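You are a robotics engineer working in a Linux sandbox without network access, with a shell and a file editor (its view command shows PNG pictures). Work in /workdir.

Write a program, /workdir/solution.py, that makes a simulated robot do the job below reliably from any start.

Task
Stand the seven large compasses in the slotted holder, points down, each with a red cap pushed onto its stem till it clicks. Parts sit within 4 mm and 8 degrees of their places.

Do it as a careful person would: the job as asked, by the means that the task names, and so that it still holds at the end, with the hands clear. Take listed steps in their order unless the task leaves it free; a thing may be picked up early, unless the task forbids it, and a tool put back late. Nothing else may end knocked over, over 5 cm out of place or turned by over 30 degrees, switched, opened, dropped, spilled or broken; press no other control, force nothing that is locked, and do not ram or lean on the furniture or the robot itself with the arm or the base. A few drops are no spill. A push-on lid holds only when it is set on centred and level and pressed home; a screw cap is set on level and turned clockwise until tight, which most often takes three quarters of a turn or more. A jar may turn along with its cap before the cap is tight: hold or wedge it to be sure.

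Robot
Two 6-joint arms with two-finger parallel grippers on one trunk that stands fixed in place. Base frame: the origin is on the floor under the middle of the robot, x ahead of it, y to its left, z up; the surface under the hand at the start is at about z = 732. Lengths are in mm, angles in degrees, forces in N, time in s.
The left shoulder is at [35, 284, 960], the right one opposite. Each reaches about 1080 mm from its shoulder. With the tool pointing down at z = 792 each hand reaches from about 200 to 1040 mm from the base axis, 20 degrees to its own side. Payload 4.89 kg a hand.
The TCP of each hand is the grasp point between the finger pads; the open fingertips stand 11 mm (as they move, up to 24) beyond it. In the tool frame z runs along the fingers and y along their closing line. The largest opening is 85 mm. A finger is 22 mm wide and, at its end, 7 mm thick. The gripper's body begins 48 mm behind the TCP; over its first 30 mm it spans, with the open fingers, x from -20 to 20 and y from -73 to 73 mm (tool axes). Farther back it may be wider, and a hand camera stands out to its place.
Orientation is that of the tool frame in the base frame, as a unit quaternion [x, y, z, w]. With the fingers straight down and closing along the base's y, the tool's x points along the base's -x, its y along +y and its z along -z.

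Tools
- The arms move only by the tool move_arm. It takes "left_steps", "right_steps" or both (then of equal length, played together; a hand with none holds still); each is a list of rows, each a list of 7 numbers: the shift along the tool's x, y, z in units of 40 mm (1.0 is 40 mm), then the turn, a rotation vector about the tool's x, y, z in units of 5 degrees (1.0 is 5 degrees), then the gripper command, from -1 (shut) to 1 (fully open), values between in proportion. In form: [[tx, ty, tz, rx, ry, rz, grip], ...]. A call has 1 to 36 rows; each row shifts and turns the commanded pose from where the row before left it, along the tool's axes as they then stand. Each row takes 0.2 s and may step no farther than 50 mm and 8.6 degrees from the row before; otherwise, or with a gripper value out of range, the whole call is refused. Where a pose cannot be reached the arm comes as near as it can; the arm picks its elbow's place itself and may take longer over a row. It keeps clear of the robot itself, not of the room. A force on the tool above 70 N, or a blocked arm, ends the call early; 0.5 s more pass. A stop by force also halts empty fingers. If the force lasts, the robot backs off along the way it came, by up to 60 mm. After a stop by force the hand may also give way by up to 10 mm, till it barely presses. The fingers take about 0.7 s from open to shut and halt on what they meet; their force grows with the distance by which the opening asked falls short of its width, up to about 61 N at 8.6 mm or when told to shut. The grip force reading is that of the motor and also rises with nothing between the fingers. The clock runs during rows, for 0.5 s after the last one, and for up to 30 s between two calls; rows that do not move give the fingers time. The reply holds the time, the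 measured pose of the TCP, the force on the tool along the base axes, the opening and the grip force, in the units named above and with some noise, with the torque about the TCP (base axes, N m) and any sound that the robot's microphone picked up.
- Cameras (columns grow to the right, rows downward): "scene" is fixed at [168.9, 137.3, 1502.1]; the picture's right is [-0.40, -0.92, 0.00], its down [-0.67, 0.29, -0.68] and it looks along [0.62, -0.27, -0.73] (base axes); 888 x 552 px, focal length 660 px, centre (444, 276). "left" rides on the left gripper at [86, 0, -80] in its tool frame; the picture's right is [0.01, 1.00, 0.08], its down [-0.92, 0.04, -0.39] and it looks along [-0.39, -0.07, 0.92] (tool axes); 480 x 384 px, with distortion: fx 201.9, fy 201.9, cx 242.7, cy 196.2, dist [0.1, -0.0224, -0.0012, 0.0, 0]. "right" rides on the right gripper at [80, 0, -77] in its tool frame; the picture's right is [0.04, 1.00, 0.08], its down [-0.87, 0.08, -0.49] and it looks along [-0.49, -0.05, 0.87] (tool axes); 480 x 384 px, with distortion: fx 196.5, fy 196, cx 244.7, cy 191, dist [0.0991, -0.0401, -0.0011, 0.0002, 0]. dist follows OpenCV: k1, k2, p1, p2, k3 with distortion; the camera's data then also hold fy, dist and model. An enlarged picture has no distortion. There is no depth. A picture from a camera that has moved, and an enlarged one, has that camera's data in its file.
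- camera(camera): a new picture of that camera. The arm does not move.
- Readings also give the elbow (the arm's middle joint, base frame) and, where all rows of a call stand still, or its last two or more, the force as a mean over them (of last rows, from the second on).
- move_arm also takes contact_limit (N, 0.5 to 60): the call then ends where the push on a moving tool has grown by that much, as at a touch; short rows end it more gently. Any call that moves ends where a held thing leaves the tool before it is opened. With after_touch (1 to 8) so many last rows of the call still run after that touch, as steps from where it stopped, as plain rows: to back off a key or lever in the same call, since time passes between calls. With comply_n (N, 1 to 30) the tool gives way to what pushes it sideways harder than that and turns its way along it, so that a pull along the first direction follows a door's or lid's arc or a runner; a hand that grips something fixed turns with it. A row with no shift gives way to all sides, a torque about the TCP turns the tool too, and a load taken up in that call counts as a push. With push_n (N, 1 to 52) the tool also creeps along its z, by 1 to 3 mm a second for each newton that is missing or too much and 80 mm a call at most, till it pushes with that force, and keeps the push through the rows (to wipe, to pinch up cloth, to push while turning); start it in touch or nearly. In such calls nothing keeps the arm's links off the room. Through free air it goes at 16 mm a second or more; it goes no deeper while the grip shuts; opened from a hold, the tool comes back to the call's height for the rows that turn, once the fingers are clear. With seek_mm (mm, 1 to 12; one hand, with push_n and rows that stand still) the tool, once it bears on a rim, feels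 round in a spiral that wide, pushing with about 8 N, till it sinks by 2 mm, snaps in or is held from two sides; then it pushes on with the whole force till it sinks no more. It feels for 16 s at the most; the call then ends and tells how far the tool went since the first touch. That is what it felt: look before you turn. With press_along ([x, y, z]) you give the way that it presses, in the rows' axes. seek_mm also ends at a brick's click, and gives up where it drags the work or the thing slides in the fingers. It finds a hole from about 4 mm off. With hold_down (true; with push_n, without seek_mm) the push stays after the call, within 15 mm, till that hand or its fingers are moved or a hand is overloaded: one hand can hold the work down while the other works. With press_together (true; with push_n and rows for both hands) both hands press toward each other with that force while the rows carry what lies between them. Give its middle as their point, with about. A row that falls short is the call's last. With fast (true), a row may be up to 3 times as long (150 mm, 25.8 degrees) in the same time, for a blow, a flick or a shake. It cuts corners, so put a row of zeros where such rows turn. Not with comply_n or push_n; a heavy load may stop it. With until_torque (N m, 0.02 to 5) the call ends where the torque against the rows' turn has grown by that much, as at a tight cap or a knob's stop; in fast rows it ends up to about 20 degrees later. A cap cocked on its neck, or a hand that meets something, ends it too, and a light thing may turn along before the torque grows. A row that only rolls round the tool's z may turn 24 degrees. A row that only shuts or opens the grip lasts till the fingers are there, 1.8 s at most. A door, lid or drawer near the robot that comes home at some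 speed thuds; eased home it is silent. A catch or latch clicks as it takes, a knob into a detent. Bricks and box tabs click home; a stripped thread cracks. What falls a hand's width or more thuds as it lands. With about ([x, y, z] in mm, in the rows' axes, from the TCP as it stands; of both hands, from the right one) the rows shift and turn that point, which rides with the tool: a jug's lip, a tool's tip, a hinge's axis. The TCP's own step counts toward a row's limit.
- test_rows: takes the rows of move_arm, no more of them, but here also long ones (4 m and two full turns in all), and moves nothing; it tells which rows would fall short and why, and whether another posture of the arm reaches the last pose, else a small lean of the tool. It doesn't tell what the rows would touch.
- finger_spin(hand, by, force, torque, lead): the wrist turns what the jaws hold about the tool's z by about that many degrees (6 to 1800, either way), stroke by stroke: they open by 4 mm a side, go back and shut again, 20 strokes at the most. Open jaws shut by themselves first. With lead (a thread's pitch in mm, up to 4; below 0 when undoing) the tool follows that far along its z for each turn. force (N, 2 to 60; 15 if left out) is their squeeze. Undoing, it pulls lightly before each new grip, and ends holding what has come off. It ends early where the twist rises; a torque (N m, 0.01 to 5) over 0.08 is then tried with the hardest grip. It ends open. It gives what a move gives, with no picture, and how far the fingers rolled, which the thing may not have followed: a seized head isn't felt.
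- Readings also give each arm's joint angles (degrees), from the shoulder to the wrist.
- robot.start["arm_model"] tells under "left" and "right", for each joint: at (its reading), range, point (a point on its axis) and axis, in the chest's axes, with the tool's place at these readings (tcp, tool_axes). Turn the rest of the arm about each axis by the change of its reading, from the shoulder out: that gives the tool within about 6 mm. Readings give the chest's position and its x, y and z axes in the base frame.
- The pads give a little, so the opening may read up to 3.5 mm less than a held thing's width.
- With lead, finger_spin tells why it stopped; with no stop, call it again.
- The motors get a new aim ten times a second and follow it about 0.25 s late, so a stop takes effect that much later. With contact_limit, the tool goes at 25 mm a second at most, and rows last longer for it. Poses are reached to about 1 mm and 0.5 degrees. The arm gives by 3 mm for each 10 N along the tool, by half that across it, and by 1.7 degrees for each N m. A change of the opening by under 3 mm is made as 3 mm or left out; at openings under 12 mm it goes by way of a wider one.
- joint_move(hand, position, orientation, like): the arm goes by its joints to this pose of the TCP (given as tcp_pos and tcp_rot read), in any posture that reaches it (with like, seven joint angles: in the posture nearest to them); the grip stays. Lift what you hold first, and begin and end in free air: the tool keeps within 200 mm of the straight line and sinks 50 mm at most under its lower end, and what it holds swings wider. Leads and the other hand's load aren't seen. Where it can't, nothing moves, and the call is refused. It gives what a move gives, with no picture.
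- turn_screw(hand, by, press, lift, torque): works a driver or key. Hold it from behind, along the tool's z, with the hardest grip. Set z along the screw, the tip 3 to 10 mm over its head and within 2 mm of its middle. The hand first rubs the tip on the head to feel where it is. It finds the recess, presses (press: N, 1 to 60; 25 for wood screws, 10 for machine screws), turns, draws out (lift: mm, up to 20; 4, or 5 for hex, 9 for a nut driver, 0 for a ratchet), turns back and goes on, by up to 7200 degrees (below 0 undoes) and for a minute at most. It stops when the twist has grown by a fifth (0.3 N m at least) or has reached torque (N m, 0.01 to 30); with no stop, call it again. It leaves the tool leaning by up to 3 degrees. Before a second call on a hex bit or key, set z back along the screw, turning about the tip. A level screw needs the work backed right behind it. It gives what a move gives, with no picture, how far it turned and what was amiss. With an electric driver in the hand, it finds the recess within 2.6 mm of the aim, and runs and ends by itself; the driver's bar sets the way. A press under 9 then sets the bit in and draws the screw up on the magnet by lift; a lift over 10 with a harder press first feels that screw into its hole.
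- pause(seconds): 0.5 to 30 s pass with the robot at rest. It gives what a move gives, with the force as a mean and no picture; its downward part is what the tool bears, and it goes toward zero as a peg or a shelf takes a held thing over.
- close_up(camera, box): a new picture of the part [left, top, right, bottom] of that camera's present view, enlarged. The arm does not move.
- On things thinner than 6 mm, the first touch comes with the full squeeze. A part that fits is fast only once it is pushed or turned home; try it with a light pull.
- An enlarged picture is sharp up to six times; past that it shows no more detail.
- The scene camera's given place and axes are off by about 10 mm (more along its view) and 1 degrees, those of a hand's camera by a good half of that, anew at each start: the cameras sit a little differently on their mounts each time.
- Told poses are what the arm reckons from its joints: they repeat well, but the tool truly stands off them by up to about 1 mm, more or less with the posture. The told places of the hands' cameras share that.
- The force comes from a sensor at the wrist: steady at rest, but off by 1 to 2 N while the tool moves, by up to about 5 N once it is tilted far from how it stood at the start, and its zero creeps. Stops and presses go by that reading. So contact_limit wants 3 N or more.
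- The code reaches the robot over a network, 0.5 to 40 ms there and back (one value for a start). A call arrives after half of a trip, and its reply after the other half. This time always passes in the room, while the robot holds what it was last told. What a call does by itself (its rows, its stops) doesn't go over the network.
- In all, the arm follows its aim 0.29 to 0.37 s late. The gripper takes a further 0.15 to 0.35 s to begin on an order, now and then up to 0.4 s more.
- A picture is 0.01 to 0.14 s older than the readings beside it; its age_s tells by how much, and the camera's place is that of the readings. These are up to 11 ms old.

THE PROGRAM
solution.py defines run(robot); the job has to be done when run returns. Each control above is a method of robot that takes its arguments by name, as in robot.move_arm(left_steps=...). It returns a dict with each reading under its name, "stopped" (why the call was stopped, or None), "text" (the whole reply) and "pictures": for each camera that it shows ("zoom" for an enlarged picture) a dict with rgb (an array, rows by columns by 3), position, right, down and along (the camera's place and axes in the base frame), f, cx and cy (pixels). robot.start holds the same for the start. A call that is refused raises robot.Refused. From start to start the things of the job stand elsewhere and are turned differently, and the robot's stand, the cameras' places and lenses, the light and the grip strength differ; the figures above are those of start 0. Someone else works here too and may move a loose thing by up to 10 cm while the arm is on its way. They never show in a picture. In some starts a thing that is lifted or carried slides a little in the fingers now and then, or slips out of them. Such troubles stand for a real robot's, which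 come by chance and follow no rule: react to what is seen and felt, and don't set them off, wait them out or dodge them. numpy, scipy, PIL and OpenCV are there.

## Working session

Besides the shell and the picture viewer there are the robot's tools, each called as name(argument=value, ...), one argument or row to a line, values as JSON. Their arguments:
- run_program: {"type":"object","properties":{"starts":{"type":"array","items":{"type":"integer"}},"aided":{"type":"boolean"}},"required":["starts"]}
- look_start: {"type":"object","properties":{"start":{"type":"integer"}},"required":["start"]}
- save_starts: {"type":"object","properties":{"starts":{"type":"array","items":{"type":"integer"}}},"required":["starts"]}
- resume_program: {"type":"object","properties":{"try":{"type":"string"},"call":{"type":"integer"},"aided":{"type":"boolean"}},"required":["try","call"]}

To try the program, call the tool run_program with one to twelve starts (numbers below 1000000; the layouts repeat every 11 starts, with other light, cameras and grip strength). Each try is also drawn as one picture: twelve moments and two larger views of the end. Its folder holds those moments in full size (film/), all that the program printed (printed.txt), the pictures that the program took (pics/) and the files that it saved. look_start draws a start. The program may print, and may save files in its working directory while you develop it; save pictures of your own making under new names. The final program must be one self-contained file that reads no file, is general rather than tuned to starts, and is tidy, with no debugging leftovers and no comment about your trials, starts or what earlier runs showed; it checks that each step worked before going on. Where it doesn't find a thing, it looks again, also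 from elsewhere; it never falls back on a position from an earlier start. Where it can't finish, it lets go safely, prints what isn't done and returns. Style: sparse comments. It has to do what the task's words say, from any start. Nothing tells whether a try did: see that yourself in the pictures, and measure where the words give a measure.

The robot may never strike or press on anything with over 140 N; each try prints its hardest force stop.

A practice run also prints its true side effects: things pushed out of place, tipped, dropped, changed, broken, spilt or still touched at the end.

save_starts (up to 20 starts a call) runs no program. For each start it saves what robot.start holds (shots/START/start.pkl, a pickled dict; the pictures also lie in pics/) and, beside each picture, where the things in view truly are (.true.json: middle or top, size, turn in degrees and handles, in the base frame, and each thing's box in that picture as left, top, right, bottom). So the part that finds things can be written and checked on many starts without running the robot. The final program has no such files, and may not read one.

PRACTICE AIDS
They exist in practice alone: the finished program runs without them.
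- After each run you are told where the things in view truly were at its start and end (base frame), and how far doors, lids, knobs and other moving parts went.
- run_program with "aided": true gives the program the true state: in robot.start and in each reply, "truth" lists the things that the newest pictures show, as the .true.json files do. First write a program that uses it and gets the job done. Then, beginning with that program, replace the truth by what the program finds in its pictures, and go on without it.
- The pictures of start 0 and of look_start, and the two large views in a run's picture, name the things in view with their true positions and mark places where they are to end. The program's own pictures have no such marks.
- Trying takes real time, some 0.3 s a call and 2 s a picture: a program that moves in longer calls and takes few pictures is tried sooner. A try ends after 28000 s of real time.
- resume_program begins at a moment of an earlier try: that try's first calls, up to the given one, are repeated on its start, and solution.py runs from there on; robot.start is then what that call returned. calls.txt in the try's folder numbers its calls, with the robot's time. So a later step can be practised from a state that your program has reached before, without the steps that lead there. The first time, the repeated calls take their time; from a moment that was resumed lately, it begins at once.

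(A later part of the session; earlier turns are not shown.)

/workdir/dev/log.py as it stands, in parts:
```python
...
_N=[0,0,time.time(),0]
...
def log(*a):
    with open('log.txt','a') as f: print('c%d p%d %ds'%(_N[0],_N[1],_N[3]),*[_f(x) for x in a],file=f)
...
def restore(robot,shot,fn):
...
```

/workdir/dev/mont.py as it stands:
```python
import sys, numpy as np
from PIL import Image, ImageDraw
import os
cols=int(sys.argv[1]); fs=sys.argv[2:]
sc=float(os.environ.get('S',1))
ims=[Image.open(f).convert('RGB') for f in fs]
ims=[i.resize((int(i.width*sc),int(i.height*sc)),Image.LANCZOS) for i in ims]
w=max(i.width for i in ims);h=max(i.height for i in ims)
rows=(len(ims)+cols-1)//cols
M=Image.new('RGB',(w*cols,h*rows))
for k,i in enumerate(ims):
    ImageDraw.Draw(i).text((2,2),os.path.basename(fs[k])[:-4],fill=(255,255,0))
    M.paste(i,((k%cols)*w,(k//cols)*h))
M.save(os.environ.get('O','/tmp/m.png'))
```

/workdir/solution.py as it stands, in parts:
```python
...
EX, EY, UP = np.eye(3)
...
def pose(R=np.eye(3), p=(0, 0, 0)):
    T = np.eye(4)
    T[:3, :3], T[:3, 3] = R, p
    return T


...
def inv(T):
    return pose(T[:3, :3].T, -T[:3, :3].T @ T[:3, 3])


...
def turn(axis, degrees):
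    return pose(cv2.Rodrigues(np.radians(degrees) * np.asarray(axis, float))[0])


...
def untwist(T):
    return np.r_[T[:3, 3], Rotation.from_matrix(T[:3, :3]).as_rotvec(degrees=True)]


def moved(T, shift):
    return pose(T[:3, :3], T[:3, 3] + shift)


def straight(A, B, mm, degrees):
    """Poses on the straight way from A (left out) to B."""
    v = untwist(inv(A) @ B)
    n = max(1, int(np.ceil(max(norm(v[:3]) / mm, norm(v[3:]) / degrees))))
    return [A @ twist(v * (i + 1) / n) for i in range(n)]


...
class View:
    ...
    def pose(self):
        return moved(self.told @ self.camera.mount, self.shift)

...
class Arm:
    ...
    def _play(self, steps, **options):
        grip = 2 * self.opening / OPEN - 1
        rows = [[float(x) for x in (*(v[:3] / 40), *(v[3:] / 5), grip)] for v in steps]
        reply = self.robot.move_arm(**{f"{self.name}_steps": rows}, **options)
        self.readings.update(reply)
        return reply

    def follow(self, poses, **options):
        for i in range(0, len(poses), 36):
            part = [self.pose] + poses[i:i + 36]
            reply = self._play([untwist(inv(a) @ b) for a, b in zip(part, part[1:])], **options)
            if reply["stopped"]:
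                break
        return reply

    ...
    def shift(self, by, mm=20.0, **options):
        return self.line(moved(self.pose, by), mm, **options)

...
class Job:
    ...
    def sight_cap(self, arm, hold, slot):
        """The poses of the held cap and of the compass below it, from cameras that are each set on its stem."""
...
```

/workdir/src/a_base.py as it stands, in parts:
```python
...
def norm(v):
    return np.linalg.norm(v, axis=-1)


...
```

resume_program(
  try="008_start0",
  call=314,
)

```text
start 0: the program ran to its end; ended at 538 s after 110 calls; force stops 0; side effects: batch cap6 is still touched; picture: runs/010_start0/film.png
truly, at the start (base frame, mm): large compass middle [988.0, -44.0, 750.0], turned 174.0 degrees; large compass middle [948.0, -63.0, 750.0], turned -7.0 degrees; large compass middle [888.0, -60.0, 750.0], turned -171.0 degrees; large compass middle [851.0, -52.0, 750.0], turned 178.0 degrees; large compass middle [818.0, -48.0, 750.0], turned -11.0 degrees; large compass middle [773.0, -36.0, 750.0], turned 173.0 degrees; large compass middle [726.0, -48.0, 750.0], turned 177.0 degrees; red cap middle [659.0, -26.0, 736.0], turned 152.0 degrees; red cap middle [776.0, -215.0, 736.0], turned 75.0 degrees; red cap middle [449.0, -103.0, 736.0], turned -83.0 degrees; red cap middle [575.0, -223.0, 736.0], turned 111.0 degrees; red cap middle [755.0, -254.0, 742.0], turned -48.0 degrees; red cap middle [513.0, -122.0, 742.0], turned 51.0 degrees; red cap middle [431.0, -282.0, 736.0], turned 93.0 degrees; leaflet middle [752.0, -470.0, 855.0], turned -174.0 degrees; peg board middle [579.0, -106.0, 737.0], turned 167.0 degrees
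truly, at the end (base frame, mm): large compass middle [864.0, -280.0, 822.0], turned -177.0 degrees; large compass middle [684.0, -283.0, 822.0], turned 3.0 degrees; large compass middle [729.0, -282.0, 822.0], turned -178.0 degrees; large compass middle [639.0, -284.0, 822.0], turned -175.0 degrees; large compass middle [595.0, -284.0, 822.0], turned 5.0 degrees; large compass middle [819.0, -281.0, 822.0], turned -180.0 degrees; large compass middle [774.0, -282.0, 822.0], turned 179.0 degrees; red cap middle [659.0, -26.0, 736.0], turned 152.0 degrees; red cap middle [776.0, -215.0, 736.0], turned 75.0 degrees; red cap middle [449.0, -103.0, 736.0], turned -83.0 degrees; red cap middle [575.0, -223.0, 736.0], turned 111.0 degrees; red cap middle [755.0, -254.0, 742.0], turned -48.0 degrees; red cap middle [594.0, -283.0, 910.0], turned 91.0 degrees; red cap middle [431.0, -282.0, 736.0], turned 93.0 degrees; pencil leg middle [599.0, -284.0, 795.0], turned to 0.0 degrees (shut 0.0, open 60.0); pencil leg middle [634.0, -284.0, 795.0], turned to 0.0 degrees (shut 0.0, open 60.0)
truly, parts that move: pencil leg turns from 0 (shut) to 60 (open) degrees: -0 at the start, -0 to -0 on the way, 0 at the end; pencil leg turns from 0 (shut) to 60 (open) degrees: 0 at the start, 0 to 0 on the way, 0 at the end; pencil leg turns from 0 (shut) to 60 (open) degrees: -0 at the start, -0 to -0 on the way, 0 at the end; pencil leg turns from 0 (shut) to 60 (open) degrees: -0 at the start, -0 to -0 on the way, -0 at the end; pencil leg turns from 0 (shut) to 60 (open) degrees: -0 at the start, -0 to -0 on the way, -0 at the end; pencil leg turns from 0 (shut) to 60 (open) degrees: 0 at the start, 0 to 0 on the way, 0 at the end; pencil leg turns from 0 (shut) to 60 (open) degrees: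 0 at the start, 0 to 0 on the way, 0 at the end; pencil leg turns from 0 (shut) to 60 (open) degrees: 0 at the start, 0 to 0 on the way, 0 at the end
```

```bash
cd /workdir && d=$(ls -d runs/* | tail -1); echo $d; grep -v settle $d/log.txt; ls $d
```

```text
runs/010_start0
c64 p64 478s stock cap [[660.00 -27.00 736.00] [777.00 -216.00 736.00] [576.00 -223.00 736.00] [756.00 -254.00 741.00] [514.00 -121.00 742.00] [432.00 -282.00 736.00] [450.00 -103.00 736.00]]
c64 p64 478s mouth [660.23 -26.51 736.18] [-0.88 0.48 -0.00] 2.00
c68 p68 486s mouth [776.84 -216.93 735.95] [0.24 0.97 0.00] 1.00
c68 p68 486s mouth [575.87 -222.94 735.82] [-0.36 0.93 0.00] 1.00
c72 p72 488s mouth [755.54 -254.39 741.47] [0.74 0.68 -0.00] 1.00
c72 p72 488s mouth [514.40 -121.48 742.28] [0.62 0.79 0.01] 2.00
c75 p75 492s mouth [432.33 -283.14 736.26] [-0.04 1.00 0.00] 1.00
c75 p75 492s mouth [450.16 -102.92 735.67] [0.11 -0.99 -0.00] 4.00
c75 p75 492s options [[[660.00 -27.00 736.00] 5 3.94] [[777.00 -217.00 736.00] 6 3.95] [[576.00 -223.00 736.00] 6 4.41] [[756.00 -254.00 741.00] 3 6.38] [[514.00 -121.00 742.00] 6 3.18] [[432.00 -283.00 736.00] 10 3.92] [[450.00 -103.00 736.00] 8 4.44]]
c75 p75 492s PLAN [514.40 -121.48 742.28] right [38 0 None] 3.18 0.00 slot 0
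c76 p76 497s watcher False [-251.57 587.59 298.11] 42.47 1
c83 p83 508s take cap right [38 0 None] 20 depth 2.50 0.86 True [-1.30 1.20 1.90]
c85 p85 511s   width 9.30 [-1.10 1.40 0.80]
c87 p87 513s   glance [0.86] [0.97] [0.32 -0.88 0.28 -0.15 0.47 -0.00]
c89 p89 519s   sight [r] [0.80] [0.88] [0.72] [0.95] [1.71 0.05 -0.40 1.27 1.21 -0.00] stem [-0.26 0.19 1.71]
c89 p89 519s off [2.62 -0.46 12.91] 1.85
c90 p90 520s    miss [-0.21 -0.44 -0.49 0.13 0.12 -0.03]
c91 p91 520s   sight [r] [0.79] [0.86] [0.70] [0.96] [0.27 0.03 -0.48 1.05 0.05 0.00] stem [0.12 0.36 1.93]
c91 p91 520s off [-0.26 0.54 2.42] 1.17
c92 p92 521s    miss [-0.08 -0.20 -0.27 -0.00 -0.11 0.02]
c93 p93 521s   sight [r] [0.79] [0.88] [0.70] [0.98] [-0.02 -0.04 -0.11 0.87 0.05 0.00] stem [0.07 0.39 1.79]
c93 p93 521s off [-0.25 0.26 2.66] 0.77
c94 p94 522s    miss [0.42 -0.33 0.10 -0.15 0.15 0.16]
c95 p95 522s   sight [r] [0.78] [0.87] [0.71] [0.96] [0.06 -0.05 -0.24 0.48 0.13 0.00] stem [0.10 0.40 1.99]
c95 p95 522s off [-0.19 0.26 1.79] 0.64
c96 p96 523s    miss [-0.29 -0.01 -0.20 0.14 0.16 -0.11]
c97 p97 523s   sight [r] [0.78] [0.88] [0.65] [0.94] [-0.11 0.04 0.14 -0.17 -0.28 -0.00] stem [0.02 0.40 1.81]
c97 p97 523s off [-0.18 0.08 2.91] 0.12
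c98 p98 525s    miss [0.39 0.57 0.68 -0.07 -0.00 0.10]
c99 p99 525s   sight [r] [0.79] [0.89] [0.67] [0.96] [0.08 -0.02 0.02 -0.04 0.08 0.00] stem [0.17 0.43 1.52]
c99 p99 525s off [0.67 -0.38 1.84] 0.06
c99 p99 525s HOVER
c101 p101 528s 0.80 [-0.10 0.00 0.00] [0.10 -0.10 0.20] 9.30
c102 p102 529s 1.60 [0.00 -0.10 -2.00] [0.50 0.20 -0.50] 9.30
c103 p103 530s 2.40 [0.00 -0.10 -2.00] [0.60 0.30 -0.50] 9.30
c104 p104 532s 3.20 [0.10 0.00 -2.20] [0.20 0.00 2.50] 9.30
c105 p105 533s 4.00 [0.30 0.20 -2.30] [-0.70 -0.30 8.30] 9.30
c106 p106 533s   sight [r] [0.77] [0.82] [0.67] [0.94] [-0.31 0.04 0.40 -0.94 -0.28 -0.00] stem [0.16 0.60 1.81]
c107 p107 535s 4.80 [0.10 0.90 -2.40] [-0.10 -0.80 16.70] 9.30
c108 p108 536s 5.60 [0.40 0.50 -2.20] [-3.30 -1.40 25.10] 9.30
c109 p109 538s 6.40 [0.50 0.60 -2.30] [-1.60 -0.20 35.30] 9.30
c110 p110 538s   sight [r] [0.75] [0.76] [0.69] [0.96] [-0.50 -0.01 0.38 -0.68 0.02 -0.00] stem [0.21 0.45 1.70]
c110 p110 538s real 322.77
calls.txt
film
film.png
hold.pkl
k0089.jpg
k0091.jpg
k0093.jpg
k0095.jpg
k0097.jpg
k0099.jpg
k0106.jpg
k0110.jpg
log.txt
pics
printed.txt
solution.py
```

```bash
cd /workdir && python3 dev/mont.py 2 runs/010_start0/k0089.jpg runs/010_start0/k0099.jpg runs/010_start0/k0106.jpg runs/010_start0/k0110.jpg; tail -30 runs/010_start0/calls.txt
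```

```text
395 504.2 s close_up
396 506.3 s move_arm
397 508.9 s move_arm
398 509.9 s move_arm
399 511.6 s move_arm
400 513.4 s move_arm
401 513.4 s close_up
402 519.1 s move_arm
403 519.1 s close_up
404 520.6 s move_arm
405 520.6 s close_up
406 521.7 s move_arm
407 521.7 s close_up
408 522.8 s move_arm
409 522.8 s close_up
410 523.9 s move_arm
411 523.9 s close_up
412 525.0 s move_arm
413 525.0 s close_up
414 526.5 s pause
415 528.0 s move_arm
416 529.4 s move_arm
417 530.8 s move_arm
418 532.2 s move_arm
419 533.6 s move_arm
420 533.6 s close_up
421 535.1 s move_arm
422 536.5 s move_arm
423 538.0 s move_arm
424 538.0 s close_up
```

View /tmp/m.png

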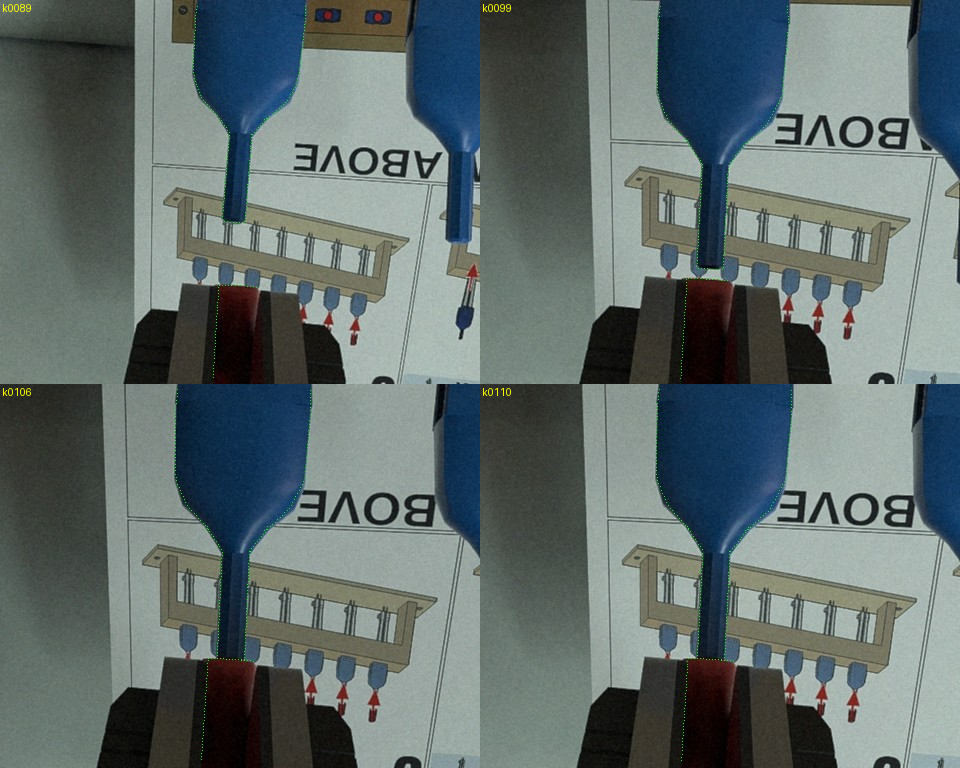

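```bash
cd /workdir && cat > dev/exp6.py <<'E'
def run(robot):
    job=restore(robot,0,'/workdir/runs/008_start0/cal.pkl')
    job.room.filled[:]=True; job.room.litter=18
    name,hold,slot=pickle.load(open('/workdir/runs/010_start0/hold.pkl','rb')); arm=job.arms[0]
    try:
        p0=arm.pose; f0=np.array(job.robot.pause(seconds=1)[arm.name+'_wrist_force'])
        for F in (15,30,45):
            r=arm._play(np.zeros((10,6)),push_n=F,seek_mm=4,press_along=[float(x) for x in -arm.pose[2,:3]])
            log(F,r['stopped'],arm.pose[:3,3]-p0[:3,3],arm.force-f0,arm.width,list(r.keys()))
            job.sight_cap(arm,hold,slot)
    except Exception: log(traceback.format_exc())
    log('real',time.time()-_N[2])
E
cat src/*.py dev/log.py dev/exp6.py > solution.py
```

```text
(no output)
```

resume_program(
  try="010_start0",
  call=413,
)

```text
start 0: the program ran to its end; ended at 578 s after 7 calls; force stops 0; side effects: batch cap6 is still touched; picture: runs/011_start0/film.png
truly, at the start (base frame, mm): large compass middle [988.0, -44.0, 750.0], turned 174.0 degrees; large compass middle [948.0, -63.0, 750.0], turned -7.0 degrees; large compass middle [888.0, -60.0, 750.0], turned -171.0 degrees; large compass middle [851.0, -52.0, 750.0], turned 178.0 degrees; large compass middle [818.0, -48.0, 750.0], turned -11.0 degrees; large compass middle [773.0, -36.0, 750.0], turned 173.0 degrees; large compass middle [726.0, -48.0, 750.0], turned 177.0 degrees; red cap middle [659.0, -26.0, 736.0], turned 152.0 degrees; red cap middle [776.0, -215.0, 736.0], turned 75.0 degrees; red cap middle [449.0, -103.0, 736.0], turned -83.0 degrees; red cap middle [575.0, -223.0, 736.0], turned 111.0 degrees; red cap middle [755.0, -254.0, 742.0], turned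 -48.0 degrees; red cap middle [513.0, -122.0, 742.0], turned 51.0 degrees; red cap middle [431.0, -282.0, 736.0], turned 93.0 degrees; leaflet middle [752.0, -470.0, 855.0], turned -174.0 degrees; peg board middle [579.0, -106.0, 737.0], turned 167.0 degrees
truly, at the end (base frame, mm): large compass middle [864.0, -280.0, 822.0], turned -177.0 degrees; large compass middle [684.0, -283.0, 822.0], turned 3.0 degrees; large compass middle [729.0, -282.0, 822.0], turned -178.0 degrees; large compass middle [639.0, -284.0, 822.0], turned -175.0 degrees; large compass middle [595.0, -285.0, 822.0], turned 6.0 degrees; large compass middle [819.0, -281.0, 822.0], turned -180.0 degrees; large compass middle [774.0, -282.0, 822.0], turned 179.0 degrees; red cap middle [659.0, -26.0, 736.0], turned 152.0 degrees; red cap middle [449.0, -103.0, 736.0], turned -83.0 degrees; red cap middle [575.0, -223.0, 736.0], turned 111.0 degrees; red cap middle [594.0, -285.0, 908.0], turned 90.0 degrees; red cap middle [431.0, -282.0, 736.0], turned 93.0 degrees; pencil leg middle [599.0, -284.0, 795.0], turned to -0.0 degrees (shut 0.0, open 60.0); pencil leg middle [634.0, -284.0, 795.0], turned to 0.0 degrees (shut 0.0, open 60.0); pencil leg middle [688.0, -283.0, 795.0], turned to 0.0 degrees (shut 0.0, open 60.0); pencil leg middle [724.0, -283.0, 795.0], turned to 0.0 degrees (shut 0.0, open 60.0)
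truly, parts that move: pencil leg turns from 0 (shut) to 60 (open) degrees: 0 at the start, 0 to 0 on the way, 0 at the end; pencil leg turns from 0 (shut) to 60 (open) degrees: 0 at the start, 0 to 0 on the way, 0 at the end; pencil leg turns from 0 (shut) to 60 (open) degrees: 0 at the start, 0 to 0 on the way, 0 at the end; pencil leg turns from 0 (shut) to 60 (open) degrees: 0 at the start, 0 to 0 on the way, 0 at the end; pencil leg turns from 0 (shut) to 60 (open) degrees: 0 at the start, 0 to 0 on the way, 0 at the end; pencil leg turns from 0 (shut) to 60 (open) degrees: 0 at the start, 0 to 0 on the way, 0 at the end; pencil leg turns from 0 (shut) to 60 (open) degrees: 0 at the start, 0 to 0 on the way, 0 at the end; pencil leg turns from 0 (shut) to 60 (open) degrees: 0 at the start, 0 to 0 on the way, 0 at the end
```

```bash
cd /workdir && d=$(ls -d runs/* | tail -1); echo $d; grep -v settle $d/log.txt; ls $d
```

```text
runs/011_start0
c2 p2 543s    TEXT [the right tool went since the first touch: [-0.3, -0.2, 0.0]]
c2 p2 543s 15 None [-0.10 0.00 -2.20] [-1.00 -0.30 6.50] 9.30 [stopped text time_s left_tcp_pos left_tcp_rot left_wrist_force left_mean force left_torque left_grip_width left_finger_force left_joint angles left_elbow right_tcp_pos right_tcp_rot right_wrist_force right_mean force right_torque right_grip_width right_finger_force right_joint angles right_elbow right joints allow a turn about the tool's z of the right tool went since the first touch chest position chest axes pictures]
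c3 p3 543s   sight [r] [0.76] [0.87] [0.70] [0.97] [-0.72 -0.14 0.15 -0.94 -0.31 -0.00] stem [-0.08 0.68 3.38]
c4 p4 560s    TEXT [the right tool went since the first touch: [0.2, -0.2, -0.1]]
c4 p4 560s 30 None [0.00 -0.20 -2.20] [-1.10 0.20 7.70] 9.30 [stopped text time_s left_tcp_pos left_tcp_rot left_wrist_force left_mean force left_torque left_grip_width left_finger_force left_joint angles left_elbow right_tcp_pos right_tcp_rot right_wrist_force right_mean force right_torque right_grip_width right_finger_force right_joint angles right_elbow right joints allow a turn about the tool's z of the right tool went since the first touch chest position chest axes pictures]
c5 p5 560s   sight [r] [0.75] [0.78] [0.72] [0.94] [-1.62 -0.08 -0.54 3.92 -2.45 -0.01] stem [0.05 1.21 3.25]
c6 p6 577s    TEXT [the right tool went since the first touch: [-0.3, -0.7, -5.5]]
c6 p6 577s 45 None [-0.60 -0.80 -8.00] [2.40 3.40 16.80] 9.30 [stopped text time_s left_tcp_pos left_tcp_rot left_wrist_force left_mean force left_torque left_grip_width left_finger_force left_joint angles left_elbow right_tcp_pos right_tcp_rot right_wrist_force right_mean force right_torque right_grip_width right_finger_force right_joint angles right_elbow right joints allow a turn about the tool's z of the right tool went since the first touch chest position chest axes pictures]
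c7 p7 577s   sight [r] [0.65] [0.62] [0.71] [0.60] [-0.17 0.05 0.72 -0.00 0.10 -0.00] stem [0.09 0.45 -2.99]
c7 p7 577s real 80.37
calls.txt
film
film.png
k0003.jpg
k0005.jpg
k0007.jpg
log.txt
pics
printed.txt
solution.py
```

```bash
cd /workdir && python3 dev/mont.py 3 runs/011_start0/k*.jpg
```

```text
(no output)
```

View /tmp/m.png

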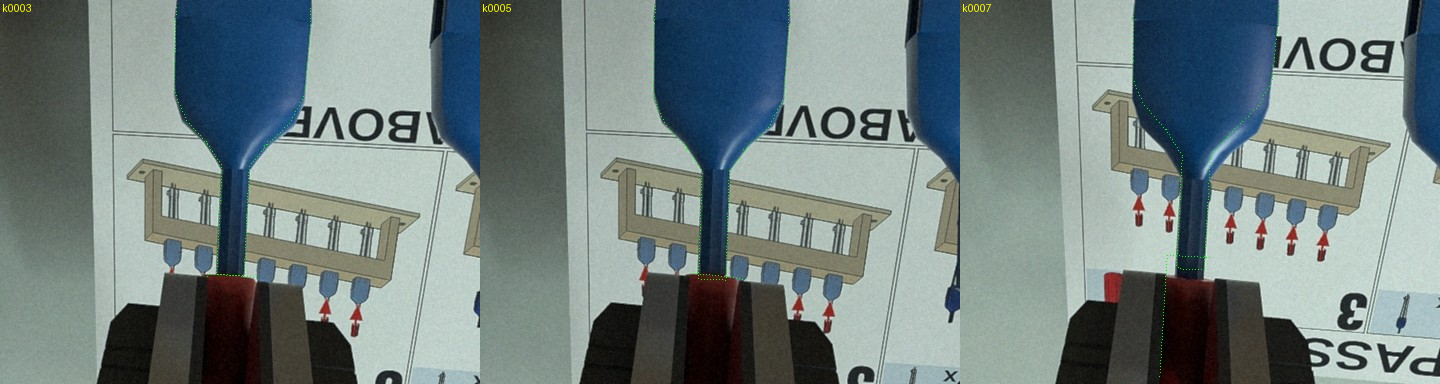

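```bash
cd /workdir && cat > dev/exp6.py <<'E'
def run(robot):
    job=restore(robot,0,'/workdir/runs/008_start0/cal.pkl')
    job.room.filled[:]=True; job.room.litter=18
    name,hold,slot=pickle.load(open('/workdir/runs/010_start0/hold.pkl','rb')); arm=job.arms[0]
    rng=np.random.default_rng(0)
    try:
        arm.shift(25*UP); p0=arm.pose
        for tag,up,mm,n,opt in (('plain',6,1,0,{}),('settle3',6,1,3,{}),('settle12',6,1,12,{}),('contact',6,1,0,dict(contact_limit=4)),('fast',6,3,0,{}),('direct',0,3,1,{})):
            out=[]
            for i in range(6):
                g=moved(p0,rng.uniform(-1,1,3)*[1,1,0]); a=moved(g,up*UP)
                arm.follow([a,a]+straight(a,g,mm,2)+[g]*n,**opt); out.append(arm.pose[:3,3]-g[:3,3])
            log(tag,out)
        out=[]
        for i in range(6):
            job.arms[0].readings.update(job.robot.pause(seconds=.5)); out.append(arm.pose[:3,3]-g[:3,3])
        log('pause',out)
        out=[]
        for i in range(6):
            arm._play(np.zeros((2,6))); out.append(arm.pose[:3,3]-g[:3,3])
        log('zero',out)
        for ax in (EX,EY,-UP):
            out=[];p=arm.pose
            for i in range(10):
                arm._play([np.r_[p[:3,:3].T@ax*.25,0,0,0]]); out.append(arm.pose[:3,3]-p[:3,3])
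            log('rel',out)
    except Exception: log(traceback.format_exc())
    log('real',time.time()-_N[2])
E
cat src/*.py dev/log.py dev/exp6.py > solution.py
```

```text
(no output)
```

resume_program(
  try="010_start0",
  call=413,
)

```text
start 0: the program ran to its end; ended at 655 s after 79 calls; force stops 0; side effects: batch cap6 is still touched; picture: runs/012_start0/film.png
truly, at the start (base frame, mm): large compass middle [988.0, -44.0, 750.0], turned 174.0 degrees; large compass middle [948.0, -63.0, 750.0], turned -7.0 degrees; large compass middle [888.0, -60.0, 750.0], turned -171.0 degrees; large compass middle [851.0, -52.0, 750.0], turned 178.0 degrees; large compass middle [818.0, -48.0, 750.0], turned -11.0 degrees; large compass middle [773.0, -36.0, 750.0], turned 173.0 degrees; large compass middle [726.0, -48.0, 750.0], turned 177.0 degrees; red cap middle [659.0, -26.0, 736.0], turned 152.0 degrees; red cap middle [776.0, -215.0, 736.0], turned 75.0 degrees; red cap middle [449.0, -103.0, 736.0], turned -83.0 degrees; red cap middle [575.0, -223.0, 736.0], turned 111.0 degrees; red cap middle [755.0, -254.0, 742.0], turned -48.0 degrees; red cap middle [513.0, -122.0, 742.0], turned 51.0 degrees; red cap middle [431.0, -282.0, 736.0], turned 93.0 degrees; leaflet middle [752.0, -470.0, 855.0], turned -174.0 degrees; peg board middle [579.0, -106.0, 737.0], turned 167.0 degrees
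truly, at the end (base frame, mm): large compass middle [864.0, -280.0, 822.0], turned -177.0 degrees; large compass middle [684.0, -283.0, 822.0], turned 3.0 degrees; large compass middle [729.0, -282.0, 822.0], turned -178.0 degrees; large compass middle [639.0, -284.0, 822.0], turned -175.0 degrees; large compass middle [594.0, -285.0, 822.0], turned 5.0 degrees; large compass middle [819.0, -281.0, 822.0], turned -180.0 degrees; large compass middle [774.0, -282.0, 822.0], turned 179.0 degrees; red cap middle [659.0, -26.0, 736.0], turned 152.0 degrees; red cap middle [776.0, -215.0, 736.0], turned 75.0 degrees; red cap middle [449.0, -103.0, 736.0], turned -83.0 degrees; red cap middle [575.0, -223.0, 736.0], turned 111.0 degrees; red cap middle [755.0, -254.0, 742.0], turned -48.0 degrees; red cap middle [596.0, -280.0, 936.0], turned 91.0 degrees; red cap middle [431.0, -282.0, 736.0], turned 93.0 degrees; pencil leg middle [599.0, -284.0, 795.0], turned to 0.0 degrees (shut 0.0, open 60.0); pencil leg middle [634.0, -284.0, 795.0], turned to 0.0 degrees (shut 0.0, open 60.0)
truly, parts that move: pencil leg turns from 0 (shut) to 60 (open) degrees: 0 at the start, 0 to 0 on the way, 0 at the end; pencil leg turns from 0 (shut) to 60 (open) degrees: 0 at the start, 0 to 0 on the way, 0 at the end
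```

```bash
cd /workdir && d=$(ls -d runs/* | tail -1); echo $d; grep -v settle $d/log.txt | sed 's/0 / /g; s/0\]/]/g'
```

```text
runs/012_start0
c7 p7 539s plain [[0.53 0.16 0.1] [-0.13 -0.13 -0.2] [-0.11 -0.36 0.5] [0.53 -0.03 0.1] [-0.31 -0.37 -0.6] [0.55 -0.73 0.2]]
c25 p25 600s contact [[0.73 0.3 -0.9] [-0.29 0.04 0.5] [0.29 -0.9 -0.6] [0.34 0.1 0.4] [0.0 0.32 0.2] [-0.11 -0.46 -0.5]]
c31 p31 609s fast [[0.22 -0.51 0.6] [0.25 0.36 -0.7] [-0.1 0.28 0.4] [-0.19 0.64 0.0] [0.37 0.03 -0.1] [-0.36 -0.23 -0.2]]
c37 p37 618s direct [[0.65 -0.24 0.0] [-0.43 0.34 -0.1] [0.0 -0.15 -0.2] [0.46 -0.06 -0.2] [-0.3 -0.35 0.0] [0.12 0.51 0.0]]
c43 p43 624s pause [[0.12 0.51 0.0] [0.12 0.51 0.0] [0.12 0.51 0.0] [0.12 0.51 0.0] [0.12 0.51 0.0] [0.12 0.51 0.0]]
c49 p49 630s zero [[0.12 0.51 0.0] [0.12 0.51 0.0] [0.12 0.51 0.0] [0.12 0.51 0.0] [0.12 0.51 0.0] [0.12 0.51 0.0]]
c59 p59 638s rel [[0.0 0.0 0.0] [0.0 0.0 0.0] [0.0 0.0 0.0] [1.0 -0.6 0.1] [1.0 -0.6 0.2] [1.0 -0.6 0.2] [1.0 -0.6 0.2] [1.2 0.4 0.0] [2.1 0.0 0.0] [2.1 0.0 0.0]]
c69 p69 646s rel [[0.0 0.0 0.0] [0.0 0.0 0.0] [0.0 0.0 0.0] [0.0 0.0 0.0] [-0.4 1.5 0.0] [-0.4 1.5 0.0] [-0.4 1.5 0.1] [-0.4 1.5 0.0] [-0.1 2.2 1.0] [-0.1 2.3 1.0]]
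c79 p79 654s rel [[-0.1 0.2 -1.0] [-0.1 0.2 -0.9] [-0.1 0.2 -0.9] [-0.1 0.1 -1.0] [-0.1 0.2 -1.0] [0.0 -0.1 -2.1] [0.0 -0.1 -1.9] [0.0 -0.1 -2.0] [0.0 -0.1 -2.0] [0.0 -0.2 -2.9]]
c79 p79 654s real 93.76
```

```bash
cd /workdir && grep settle runs/012_start0/log.txt | sed 's/0 / /g; s/0\]/]/g'; cat > dev/exp6.py <<'E'
def run(robot):
    job=restore(robot,0,'/workdir/runs/008_start0/cal.pkl')
    arm=job.arms[0]
    rng=np.random.default_rng(0); D={}
    try:
        arm.shift(25*UP); p0=arm.pose; aim=[p0]
        def go(ps,**o):
            ps=aim+ps; arm._play([untwist(inv(a)@b) for a,b in zip(ps,ps[1:])],**o); aim[0]=ps[-1]
            return aim[0],arm.pose,arm.joints
        for tag,ax in (('x',EX),('y',EY),('z',UP)):
            D[tag]=[go([moved(p0,ax*s)]*2) for s in np.r_[np.arange(0,4,.2),np.arange(4,-.1,-.2)]]
        D['yaw']=[go([pose(turn(UP,s)[:3,:3]@p0[:3,:3],p0[:3,3])]*2) for s in np.r_[np.arange(0,2,.1),np.arange(2,-.01,-.1)]]
        D['down']=[]
        for i in range(40):
            g=moved(p0,rng.uniform(-2,2,3)*[1,1,0]); a=moved(g,6*UP)
            D['down'].append(go([a,a]+straight(a,g,2,2)+[g]))
    except Exception: log(traceback.format_exc())
    pickle.dump(D,open('D.pkl','wb'))
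E
cat src/*.py dev/log.py dev/exp6.py > solution.py
```

```text
c13 p13 557s settle3 [[-0.5 0.55 0.5] [0.25 -1.04 -0.4] [0.07 0.53 -0.3] [0.24 -0.77 0.1] [-0.08 0.42 0.2] [0.96 -0.35 0.4]]
c19 p19 586s settle12 [[-0.47 0.02 -0.3] [0.48 -0.94 -0.2] [-0.69 0.12 -0.1] [1.02 -0.25 0.1] [-0.27 -0.07 0.3] [-0.08 -0.55 0.2]]
```

resume_program(
  try="010_start0",
  call=413,
)

```text
start 0: the program ran to its end; ended at 770 s after 205 calls; force stops 0; side effects: batch cap6 is still touched; picture: runs/013_start0/film.png
truly, at the start (base frame, mm): large compass middle [988.0, -44.0, 750.0], turned 174.0 degrees; large compass middle [948.0, -63.0, 750.0], turned -7.0 degrees; large compass middle [888.0, -60.0, 750.0], turned -171.0 degrees; large compass middle [851.0, -52.0, 750.0], turned 178.0 degrees; large compass middle [818.0, -48.0, 750.0], turned -11.0 degrees; large compass middle [773.0, -36.0, 750.0], turned 173.0 degrees; large compass middle [726.0, -48.0, 750.0], turned 177.0 degrees; red cap middle [659.0, -26.0, 736.0], turned 152.0 degrees; red cap middle [776.0, -215.0, 736.0], turned 75.0 degrees; red cap middle [449.0, -103.0, 736.0], turned -83.0 degrees; red cap middle [575.0, -223.0, 736.0], turned 111.0 degrees; red cap middle [755.0, -254.0, 742.0], turned -48.0 degrees; red cap middle [513.0, -122.0, 742.0], turned 51.0 degrees; red cap middle [431.0, -282.0, 736.0], turned 93.0 degrees; leaflet middle [752.0, -470.0, 855.0], turned -174.0 degrees; peg board middle [579.0, -106.0, 737.0], turned 167.0 degrees
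truly, at the end (base frame, mm): large compass middle [864.0, -280.0, 822.0], turned -177.0 degrees; large compass middle [684.0, -283.0, 822.0], turned 3.0 degrees; large compass middle [729.0, -282.0, 822.0], turned -178.0 degrees; large compass middle [639.0, -284.0, 822.0], turned -175.0 degrees; large compass middle [594.0, -285.0, 822.0], turned 5.0 degrees; large compass middle [819.0, -281.0, 822.0], turned -180.0 degrees; large compass middle [774.0, -282.0, 822.0], turned 179.0 degrees; red cap middle [659.0, -26.0, 736.0], turned 152.0 degrees; red cap middle [776.0, -215.0, 736.0], turned 75.0 degrees; red cap middle [449.0, -103.0, 736.0], turned -83.0 degrees; red cap middle [575.0, -223.0, 736.0], turned 111.0 degrees; red cap middle [755.0, -254.0, 742.0], turned -48.0 degrees; red cap middle [598.0, -277.0, 939.0], turned 90.0 degrees; red cap middle [431.0, -282.0, 736.0], turned 93.0 degrees; pencil leg middle [599.0, -284.0, 795.0], turned to 0.0 degrees (shut 0.0, open 60.0); pencil leg middle [634.0, -284.0, 795.0], turned to 0.0 degrees (shut 0.0, open 60.0)
truly, parts that move: pencil leg turns from 0 (shut) to 60 (open) degrees: 0 at the start, 0 to 0 on the way, 0 at the end; pencil leg turns from 0 (shut) to 60 (open) degrees: 0 at the start, 0 to 0 on the way, 0 at the end
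```

```bash
cd /workdir && python3 - <<'E'
exec(open('/workdir/dev/lib.py').read())
D=pickle.load(open('runs/013_start0/D.pkl','rb'))
np.set_printoptions(precision=1)
for k in ('x','y','z','yaw'):
    print(k); last=None
    for a,p,q in D[k]:
        if last is None or norm(p[:3,3]-last)>.15 or (k=='yaw' and 0): print('  ',a[:3,3],p[:3,3],np.round(untwist(inv(a)@p)[3:],2).tolist())
        last=p[:3,3]
print([round(float(norm(untwist(inv(D['yaw'][0][1])@p)[3:])),2) for a,p,q in D['yaw']])
for i in range(2): print(sorted((round(float(a[i,3]),1),round(float(p[i,3]),1)) for a,p,q in D['down']))
E
```

```text
x
   [ 592.9 -260.4  948.1] [ 592.8 -260.4  947.9] [-0.04, 0.18, -0.07]
   [ 593.9 -260.4  948.1] [ 594.2 -259.8  947.8] [-0.04, 0.04, -0.07]
   [ 594.9 -260.4  948.1] [ 595.3 -260.2  948. ] [-0.04, 0.04, -0.07]
   [ 596.1 -260.4  948.1] [ 596.1 -260.6  947.9] [-0.04, 0.04, -0.07]
   [ 596.7 -260.4  948.1] [ 596.4 -259.6  947.8] [0.03, 0.11, -0.11]
   [ 595.7 -260.4  948.1] [ 595.1 -260.1  948.1] [-0.04, 0.18, -0.07]
   [ 594.5 -260.4  948.1] [ 594.  -259.8  947.9] [-0.04, 0.18, -0.07]
   [ 593.5 -260.4  948.1] [ 592.9 -260.3  948.1] [-0.04, 0.18, -0.07]
   [ 593.3 -260.4  948.1] [ 592.9 -260.4  947.9] [-0.04, 0.18, -0.07]
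y
   [ 592.9 -260.4  948.1] [ 592.9 -260.4  948. ] [-0.04, 0.18, -0.07]
   [ 592.9 -259.8  948.1] [ 593.3 -259.3  947.7] [-0.04, 0.18, -0.07]
   [ 592.9 -259.2  948.1] [ 592.5 -259.4  948. ] [-0.04, 0.18, -0.07]
   [ 592.9 -258.8  948.1] [ 592.8 -258.1  948.9] [0.03, 0.11, -0.11]
   [ 592.9 -257.8  948.1] [ 593.3 -257.1  949. ] [0.03, 0.11, -0.11]
   [ 592.9 -257.2  948.1] [ 592.4 -256.8  949. ] [-0.04, 0.18, -0.07]
   [ 592.9 -256.8  948.1] [ 592.7 -256.   948.9] [0.03, 0.11, -0.11]
   [ 592.9 -257.2  948.1] [ 592.4 -256.8  948.9] [0.07, 0.15, -0.04]
   [ 592.9 -258.   948.1] [ 593.3 -257.2  948.9] [-0.04, 0.04, -0.07]
   [ 592.9 -258.2  948.1] [ 592.9 -258.1  949.1] [0.07, 0.15, -0.04]
   [ 592.9 -259.2  948.1] [ 592.5 -259.1  948. ] [-0.04, 0.18, -0.07]
   [ 592.9 -260.2  948.1] [ 592.9 -260.3  948.1] [-0.04, 0.18, -0.07]
z
   [ 592.9 -260.4  948.1] [ 592.8 -260.3  948.1] [-0.04, 0.18, -0.07]
   [ 592.9 -260.4  948.5] [ 593.  -260.2  949. ] [-0.04, 0.18, -0.07]
   [ 592.9 -260.4  949.5] [ 593.1 -260.3  950. ] [-0.04, 0.18, -0.07]
   [ 592.9 -260.4  950.3] [ 593.  -260.3  951.2] [-0.04, 0.18, -0.07]
   [ 592.9 -260.4  951.3] [ 592.9 -260.3  952.2] [-0.04, 0.18, -0.07]
   [ 592.9 -260.4  950.9] [ 592.9 -260.4  951.1] [-0.04, 0.18, -0.07]
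   [ 592.9 -260.4  949.9] [ 593.1 -260.5  949.9] [-0.04, 0.18, -0.07]
   [ 592.9 -260.4  949.1] [ 593.1 -260.4  949. ] [-0.04, 0.18, -0.07]
   [ 592.9 -260.4  948.3] [ 593.  -260.2  948.1] [-0.04, 0.04, -0.07]
yaw
   [ 592.9 -260.4  948.1] [ 593.  -260.2  948.2] [-0.04, 0.18, -0.07]
   [ 592.9 -260.4  948.1] [ 592.7 -260.2  948.2] [-0.07, 0.1, -0.22]
   [ 592.9 -260.4  948.1] [ 592.9 -260.2  948.3] [0.06, 0.02, 0.06]
[0.0, 0.0, 0.0, 0.55, 0.55, 0.55, 0.55, 0.55, 1.03, 1.03, 1.03, 1.03, 1.03, 1.42, 1.56, 1.56, 1.56, 1.56, 1.99, 1.99, 1.99, 1.99, 1.99, 1.99, 1.45, 1.56, 1.56, 1.56, 1.56, 0.95, 1.03, 1.03, 1.03, 1.03, 0.47, 0.47, 0.55, 0.47, 0.47, 0.2, 0.2]
[(591.0, 591.4), (591.0, 596.7), (591.1, 596.7), (591.2, 594.0), (591.2, 596.8), (591.3, 594.9), (591.4, 592.2), (591.5, 596.0), (591.6, 592.7), (591.7, 595.2), (591.9, 594.3), (592.1, 593.0), (592.2, 595.4), (592.3, 594.3), (592.5, 595.2), (592.6, 596.7), (592.6, 596.8), (592.7, 596.2), (592.8, 595.2), (592.9, 596.9), (593.1, 598.6), (593.2, 596.8), (593.3, 593.9), (593.3, 595.3), (593.4, 593.8), (593.4, 594.9), (593.7, 595.6), (593.8, 595.5), (593.9, 600.0), (594.1, 596.6), (594.1, 599.5), (594.2, 599.0), (594.3, 594.9), (594.4, 599.3), (594.5, 596.8), (594.6, 594.9), (594.6, 599.2), (594.6, 599.3), (594.7, 598.6), (594.8, 596.3)]
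[(-262.3, -262.0), (-261.9, -258.3), (-261.8, -259.4), (-261.6, -259.4), (-261.5, -259.1), (-261.5, -258.9), (-261.3, -261.3), (-261.2, -258.9), (-261.0, -259.3), (-260.9, -259.6), (-260.8, -259.4), (-260.7, -260.0), (-260.6, -257.6), (-260.6, -256.9), (-260.5, -256.1), (-260.3, -259.4), (-260.3, -257.4), (-260.3, -255.4), (-260.1, -258.3), (-259.9, -257.0), (-259.9, -256.9), (-259.7, -258.7), (-259.7, -258.6), (-259.5, -259.0), (-259.5, -256.1), (-259.5, -255.3), (-259.5, -255.0), (-259.1, -259.2), (-259.1, -258.6), (-259.1, -257.1), (-259.0, -254.2), (-258.9, -258.5), (-258.9, -256.6), (-258.8, -257.2), (-258.7, -255.2), (-258.6, -255.9), (-258.6, -255.8), (-258.5, -255.2), (-258.5, -255.2), (-258.5, -255.0)]
```

```bash
cd /workdir && python3 - <<'E'
exec(open('/workdir/dev/lib.py').read())
D=pickle.load(open('runs/013_start0/D.pkl','rb'))
d=D['yaw'][-1:]+D['down']
def pol(p): return np.array([np.hypot(p[0],p[1]),np.degrees(np.arctan2(p[1],p[0]))*10,p[2]])
for (a0,p0,_),(a,p,q) in list(zip(d,d[1:]))[:24]:
    print(pol(p[:3,3]),pol(p[:3,3])-pol(p0[:3,3]+a[:3,3]-a0[:3,3]),p[:3,3]-a[:3,3],untwist(inv(a)@p)[3:])
E
```

```text
[ 648.75 -237.52  948.7 ] [ 0.3  -0.06  0.4 ] [0.35 0.02 0.6 ] [-0.04  0.04 -0.07]
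[ 645.71 -236.67  948.2 ] [ 0.1  -0.03 -0.5 ] [ 0.43 -0.05  0.1 ] [0. 0. 0.]
[ 647.92 -235.62  948.7 ] [-0.09  0.48  0.5 ] [0.57 0.48 0.6 ] [0. 0. 0.]
[ 648.68 -234.94  947.8 ] [-0.31 -0.07 -0.9 ] [ 0.26  0.54 -0.3 ] [0. 0. 0.]
[ 650.04 -237.69  948.5 ] [ 0.39 -0.11  0.7 ] [0.57 0.27 0.4 ] [-0.04  0.04 -0.07]
[ 646.62 -235.64  948.4 ] [ 0.41  0.33 -0.1 ] [1.1  0.45 0.3 ] [0. 0. 0.]
[ 647.49 -236.75  948.2 ] [-0.28  0.14 -0.2 ] [0.9  0.71 0.1 ] [0. 0. 0.]
[ 646.24 -235.98  948.6 ] [-0.21  0.22  0.4 ] [0.8  1.02 0.5 ] [0. 0. 0.]
[ 649.07 -235.75  949.3 ] [0.57 0.46 0.7 ] [1.54 1.27 1.2 ] [0. 0. 0.]
[ 649.96 -234.45  949.3 ] [ 0.03 -0.19 -0.  ] [1.48 1.06 1.2 ] [0. 0. 0.]
[ 649.64 -235.34  948.3 ] [ 0.28  0.48 -1.  ] [1.95 1.44 0.2 ] [0. 0. 0.]
[ 649.54 -235.38  948.3 ] [ 0.   -0.52 -0.  ] [1.71 0.9  0.2 ] [0. 0. 0.]
[ 648.39 -233.7   948.7 ] [0.29 0.83 0.4 ] [2.36 1.64 0.6 ] [0. 0. 0.]
[ 648.01 -234.91  948.6 ] [-0.42  0.   -0.1 ] [1.97 1.81 0.5 ] [0. 0. 0.]
[ 649.32 -235.37  948.4 ] [ 0.08 -0.03 -0.2 ] [2.02 1.75 0.3 ] [0. 0. 0.]
[ 650.62 -234.68  948.5 ] [0.03 0.63 0.1 ] [2.34 2.39 0.4 ] [0. 0. 0.]
[ 647.25 -234.04  948.9 ] [ 0.56 -0.19  0.4 ] [2.76 1.97 0.8 ] [0. 0. 0.]
[ 647.33 -233.53  948.6 ] [-0.42  0.15 -0.3 ] [2.44 2.29 0.5 ] [0. 0. 0.]
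[ 649.45 -235.41  949.1 ] [0.61 0.34 0.5 ] [3.16 2.4  1.  ] [0. 0. 0.]
[ 650.35 -234.59  949.2 ] [-0.66 -0.08  0.1 ] [2.51 2.58 1.1 ] [0. 0. 0.]
[ 649.27 -235.49  949.4 ] [ 0.3  -0.24  0.2 ] [2.68 2.21 1.3 ] [0. 0. 0.]
[ 650.54 -234.52  948.8 ] [ 0.78  0.4  -0.6 ] [3.58 2.31 0.7 ] [0. 0. 0.]
[ 647.84 -232.57  949.3 ] [-0.28  0.4   0.5 ] [3.5  2.83 1.2 ] [-0.04  0.04 -0.07]
[ 648.   -233.56  949.4 ] [0.01 0.15 0.1 ] [3.58 2.98 1.3 ] [0. 0. 0.]
```

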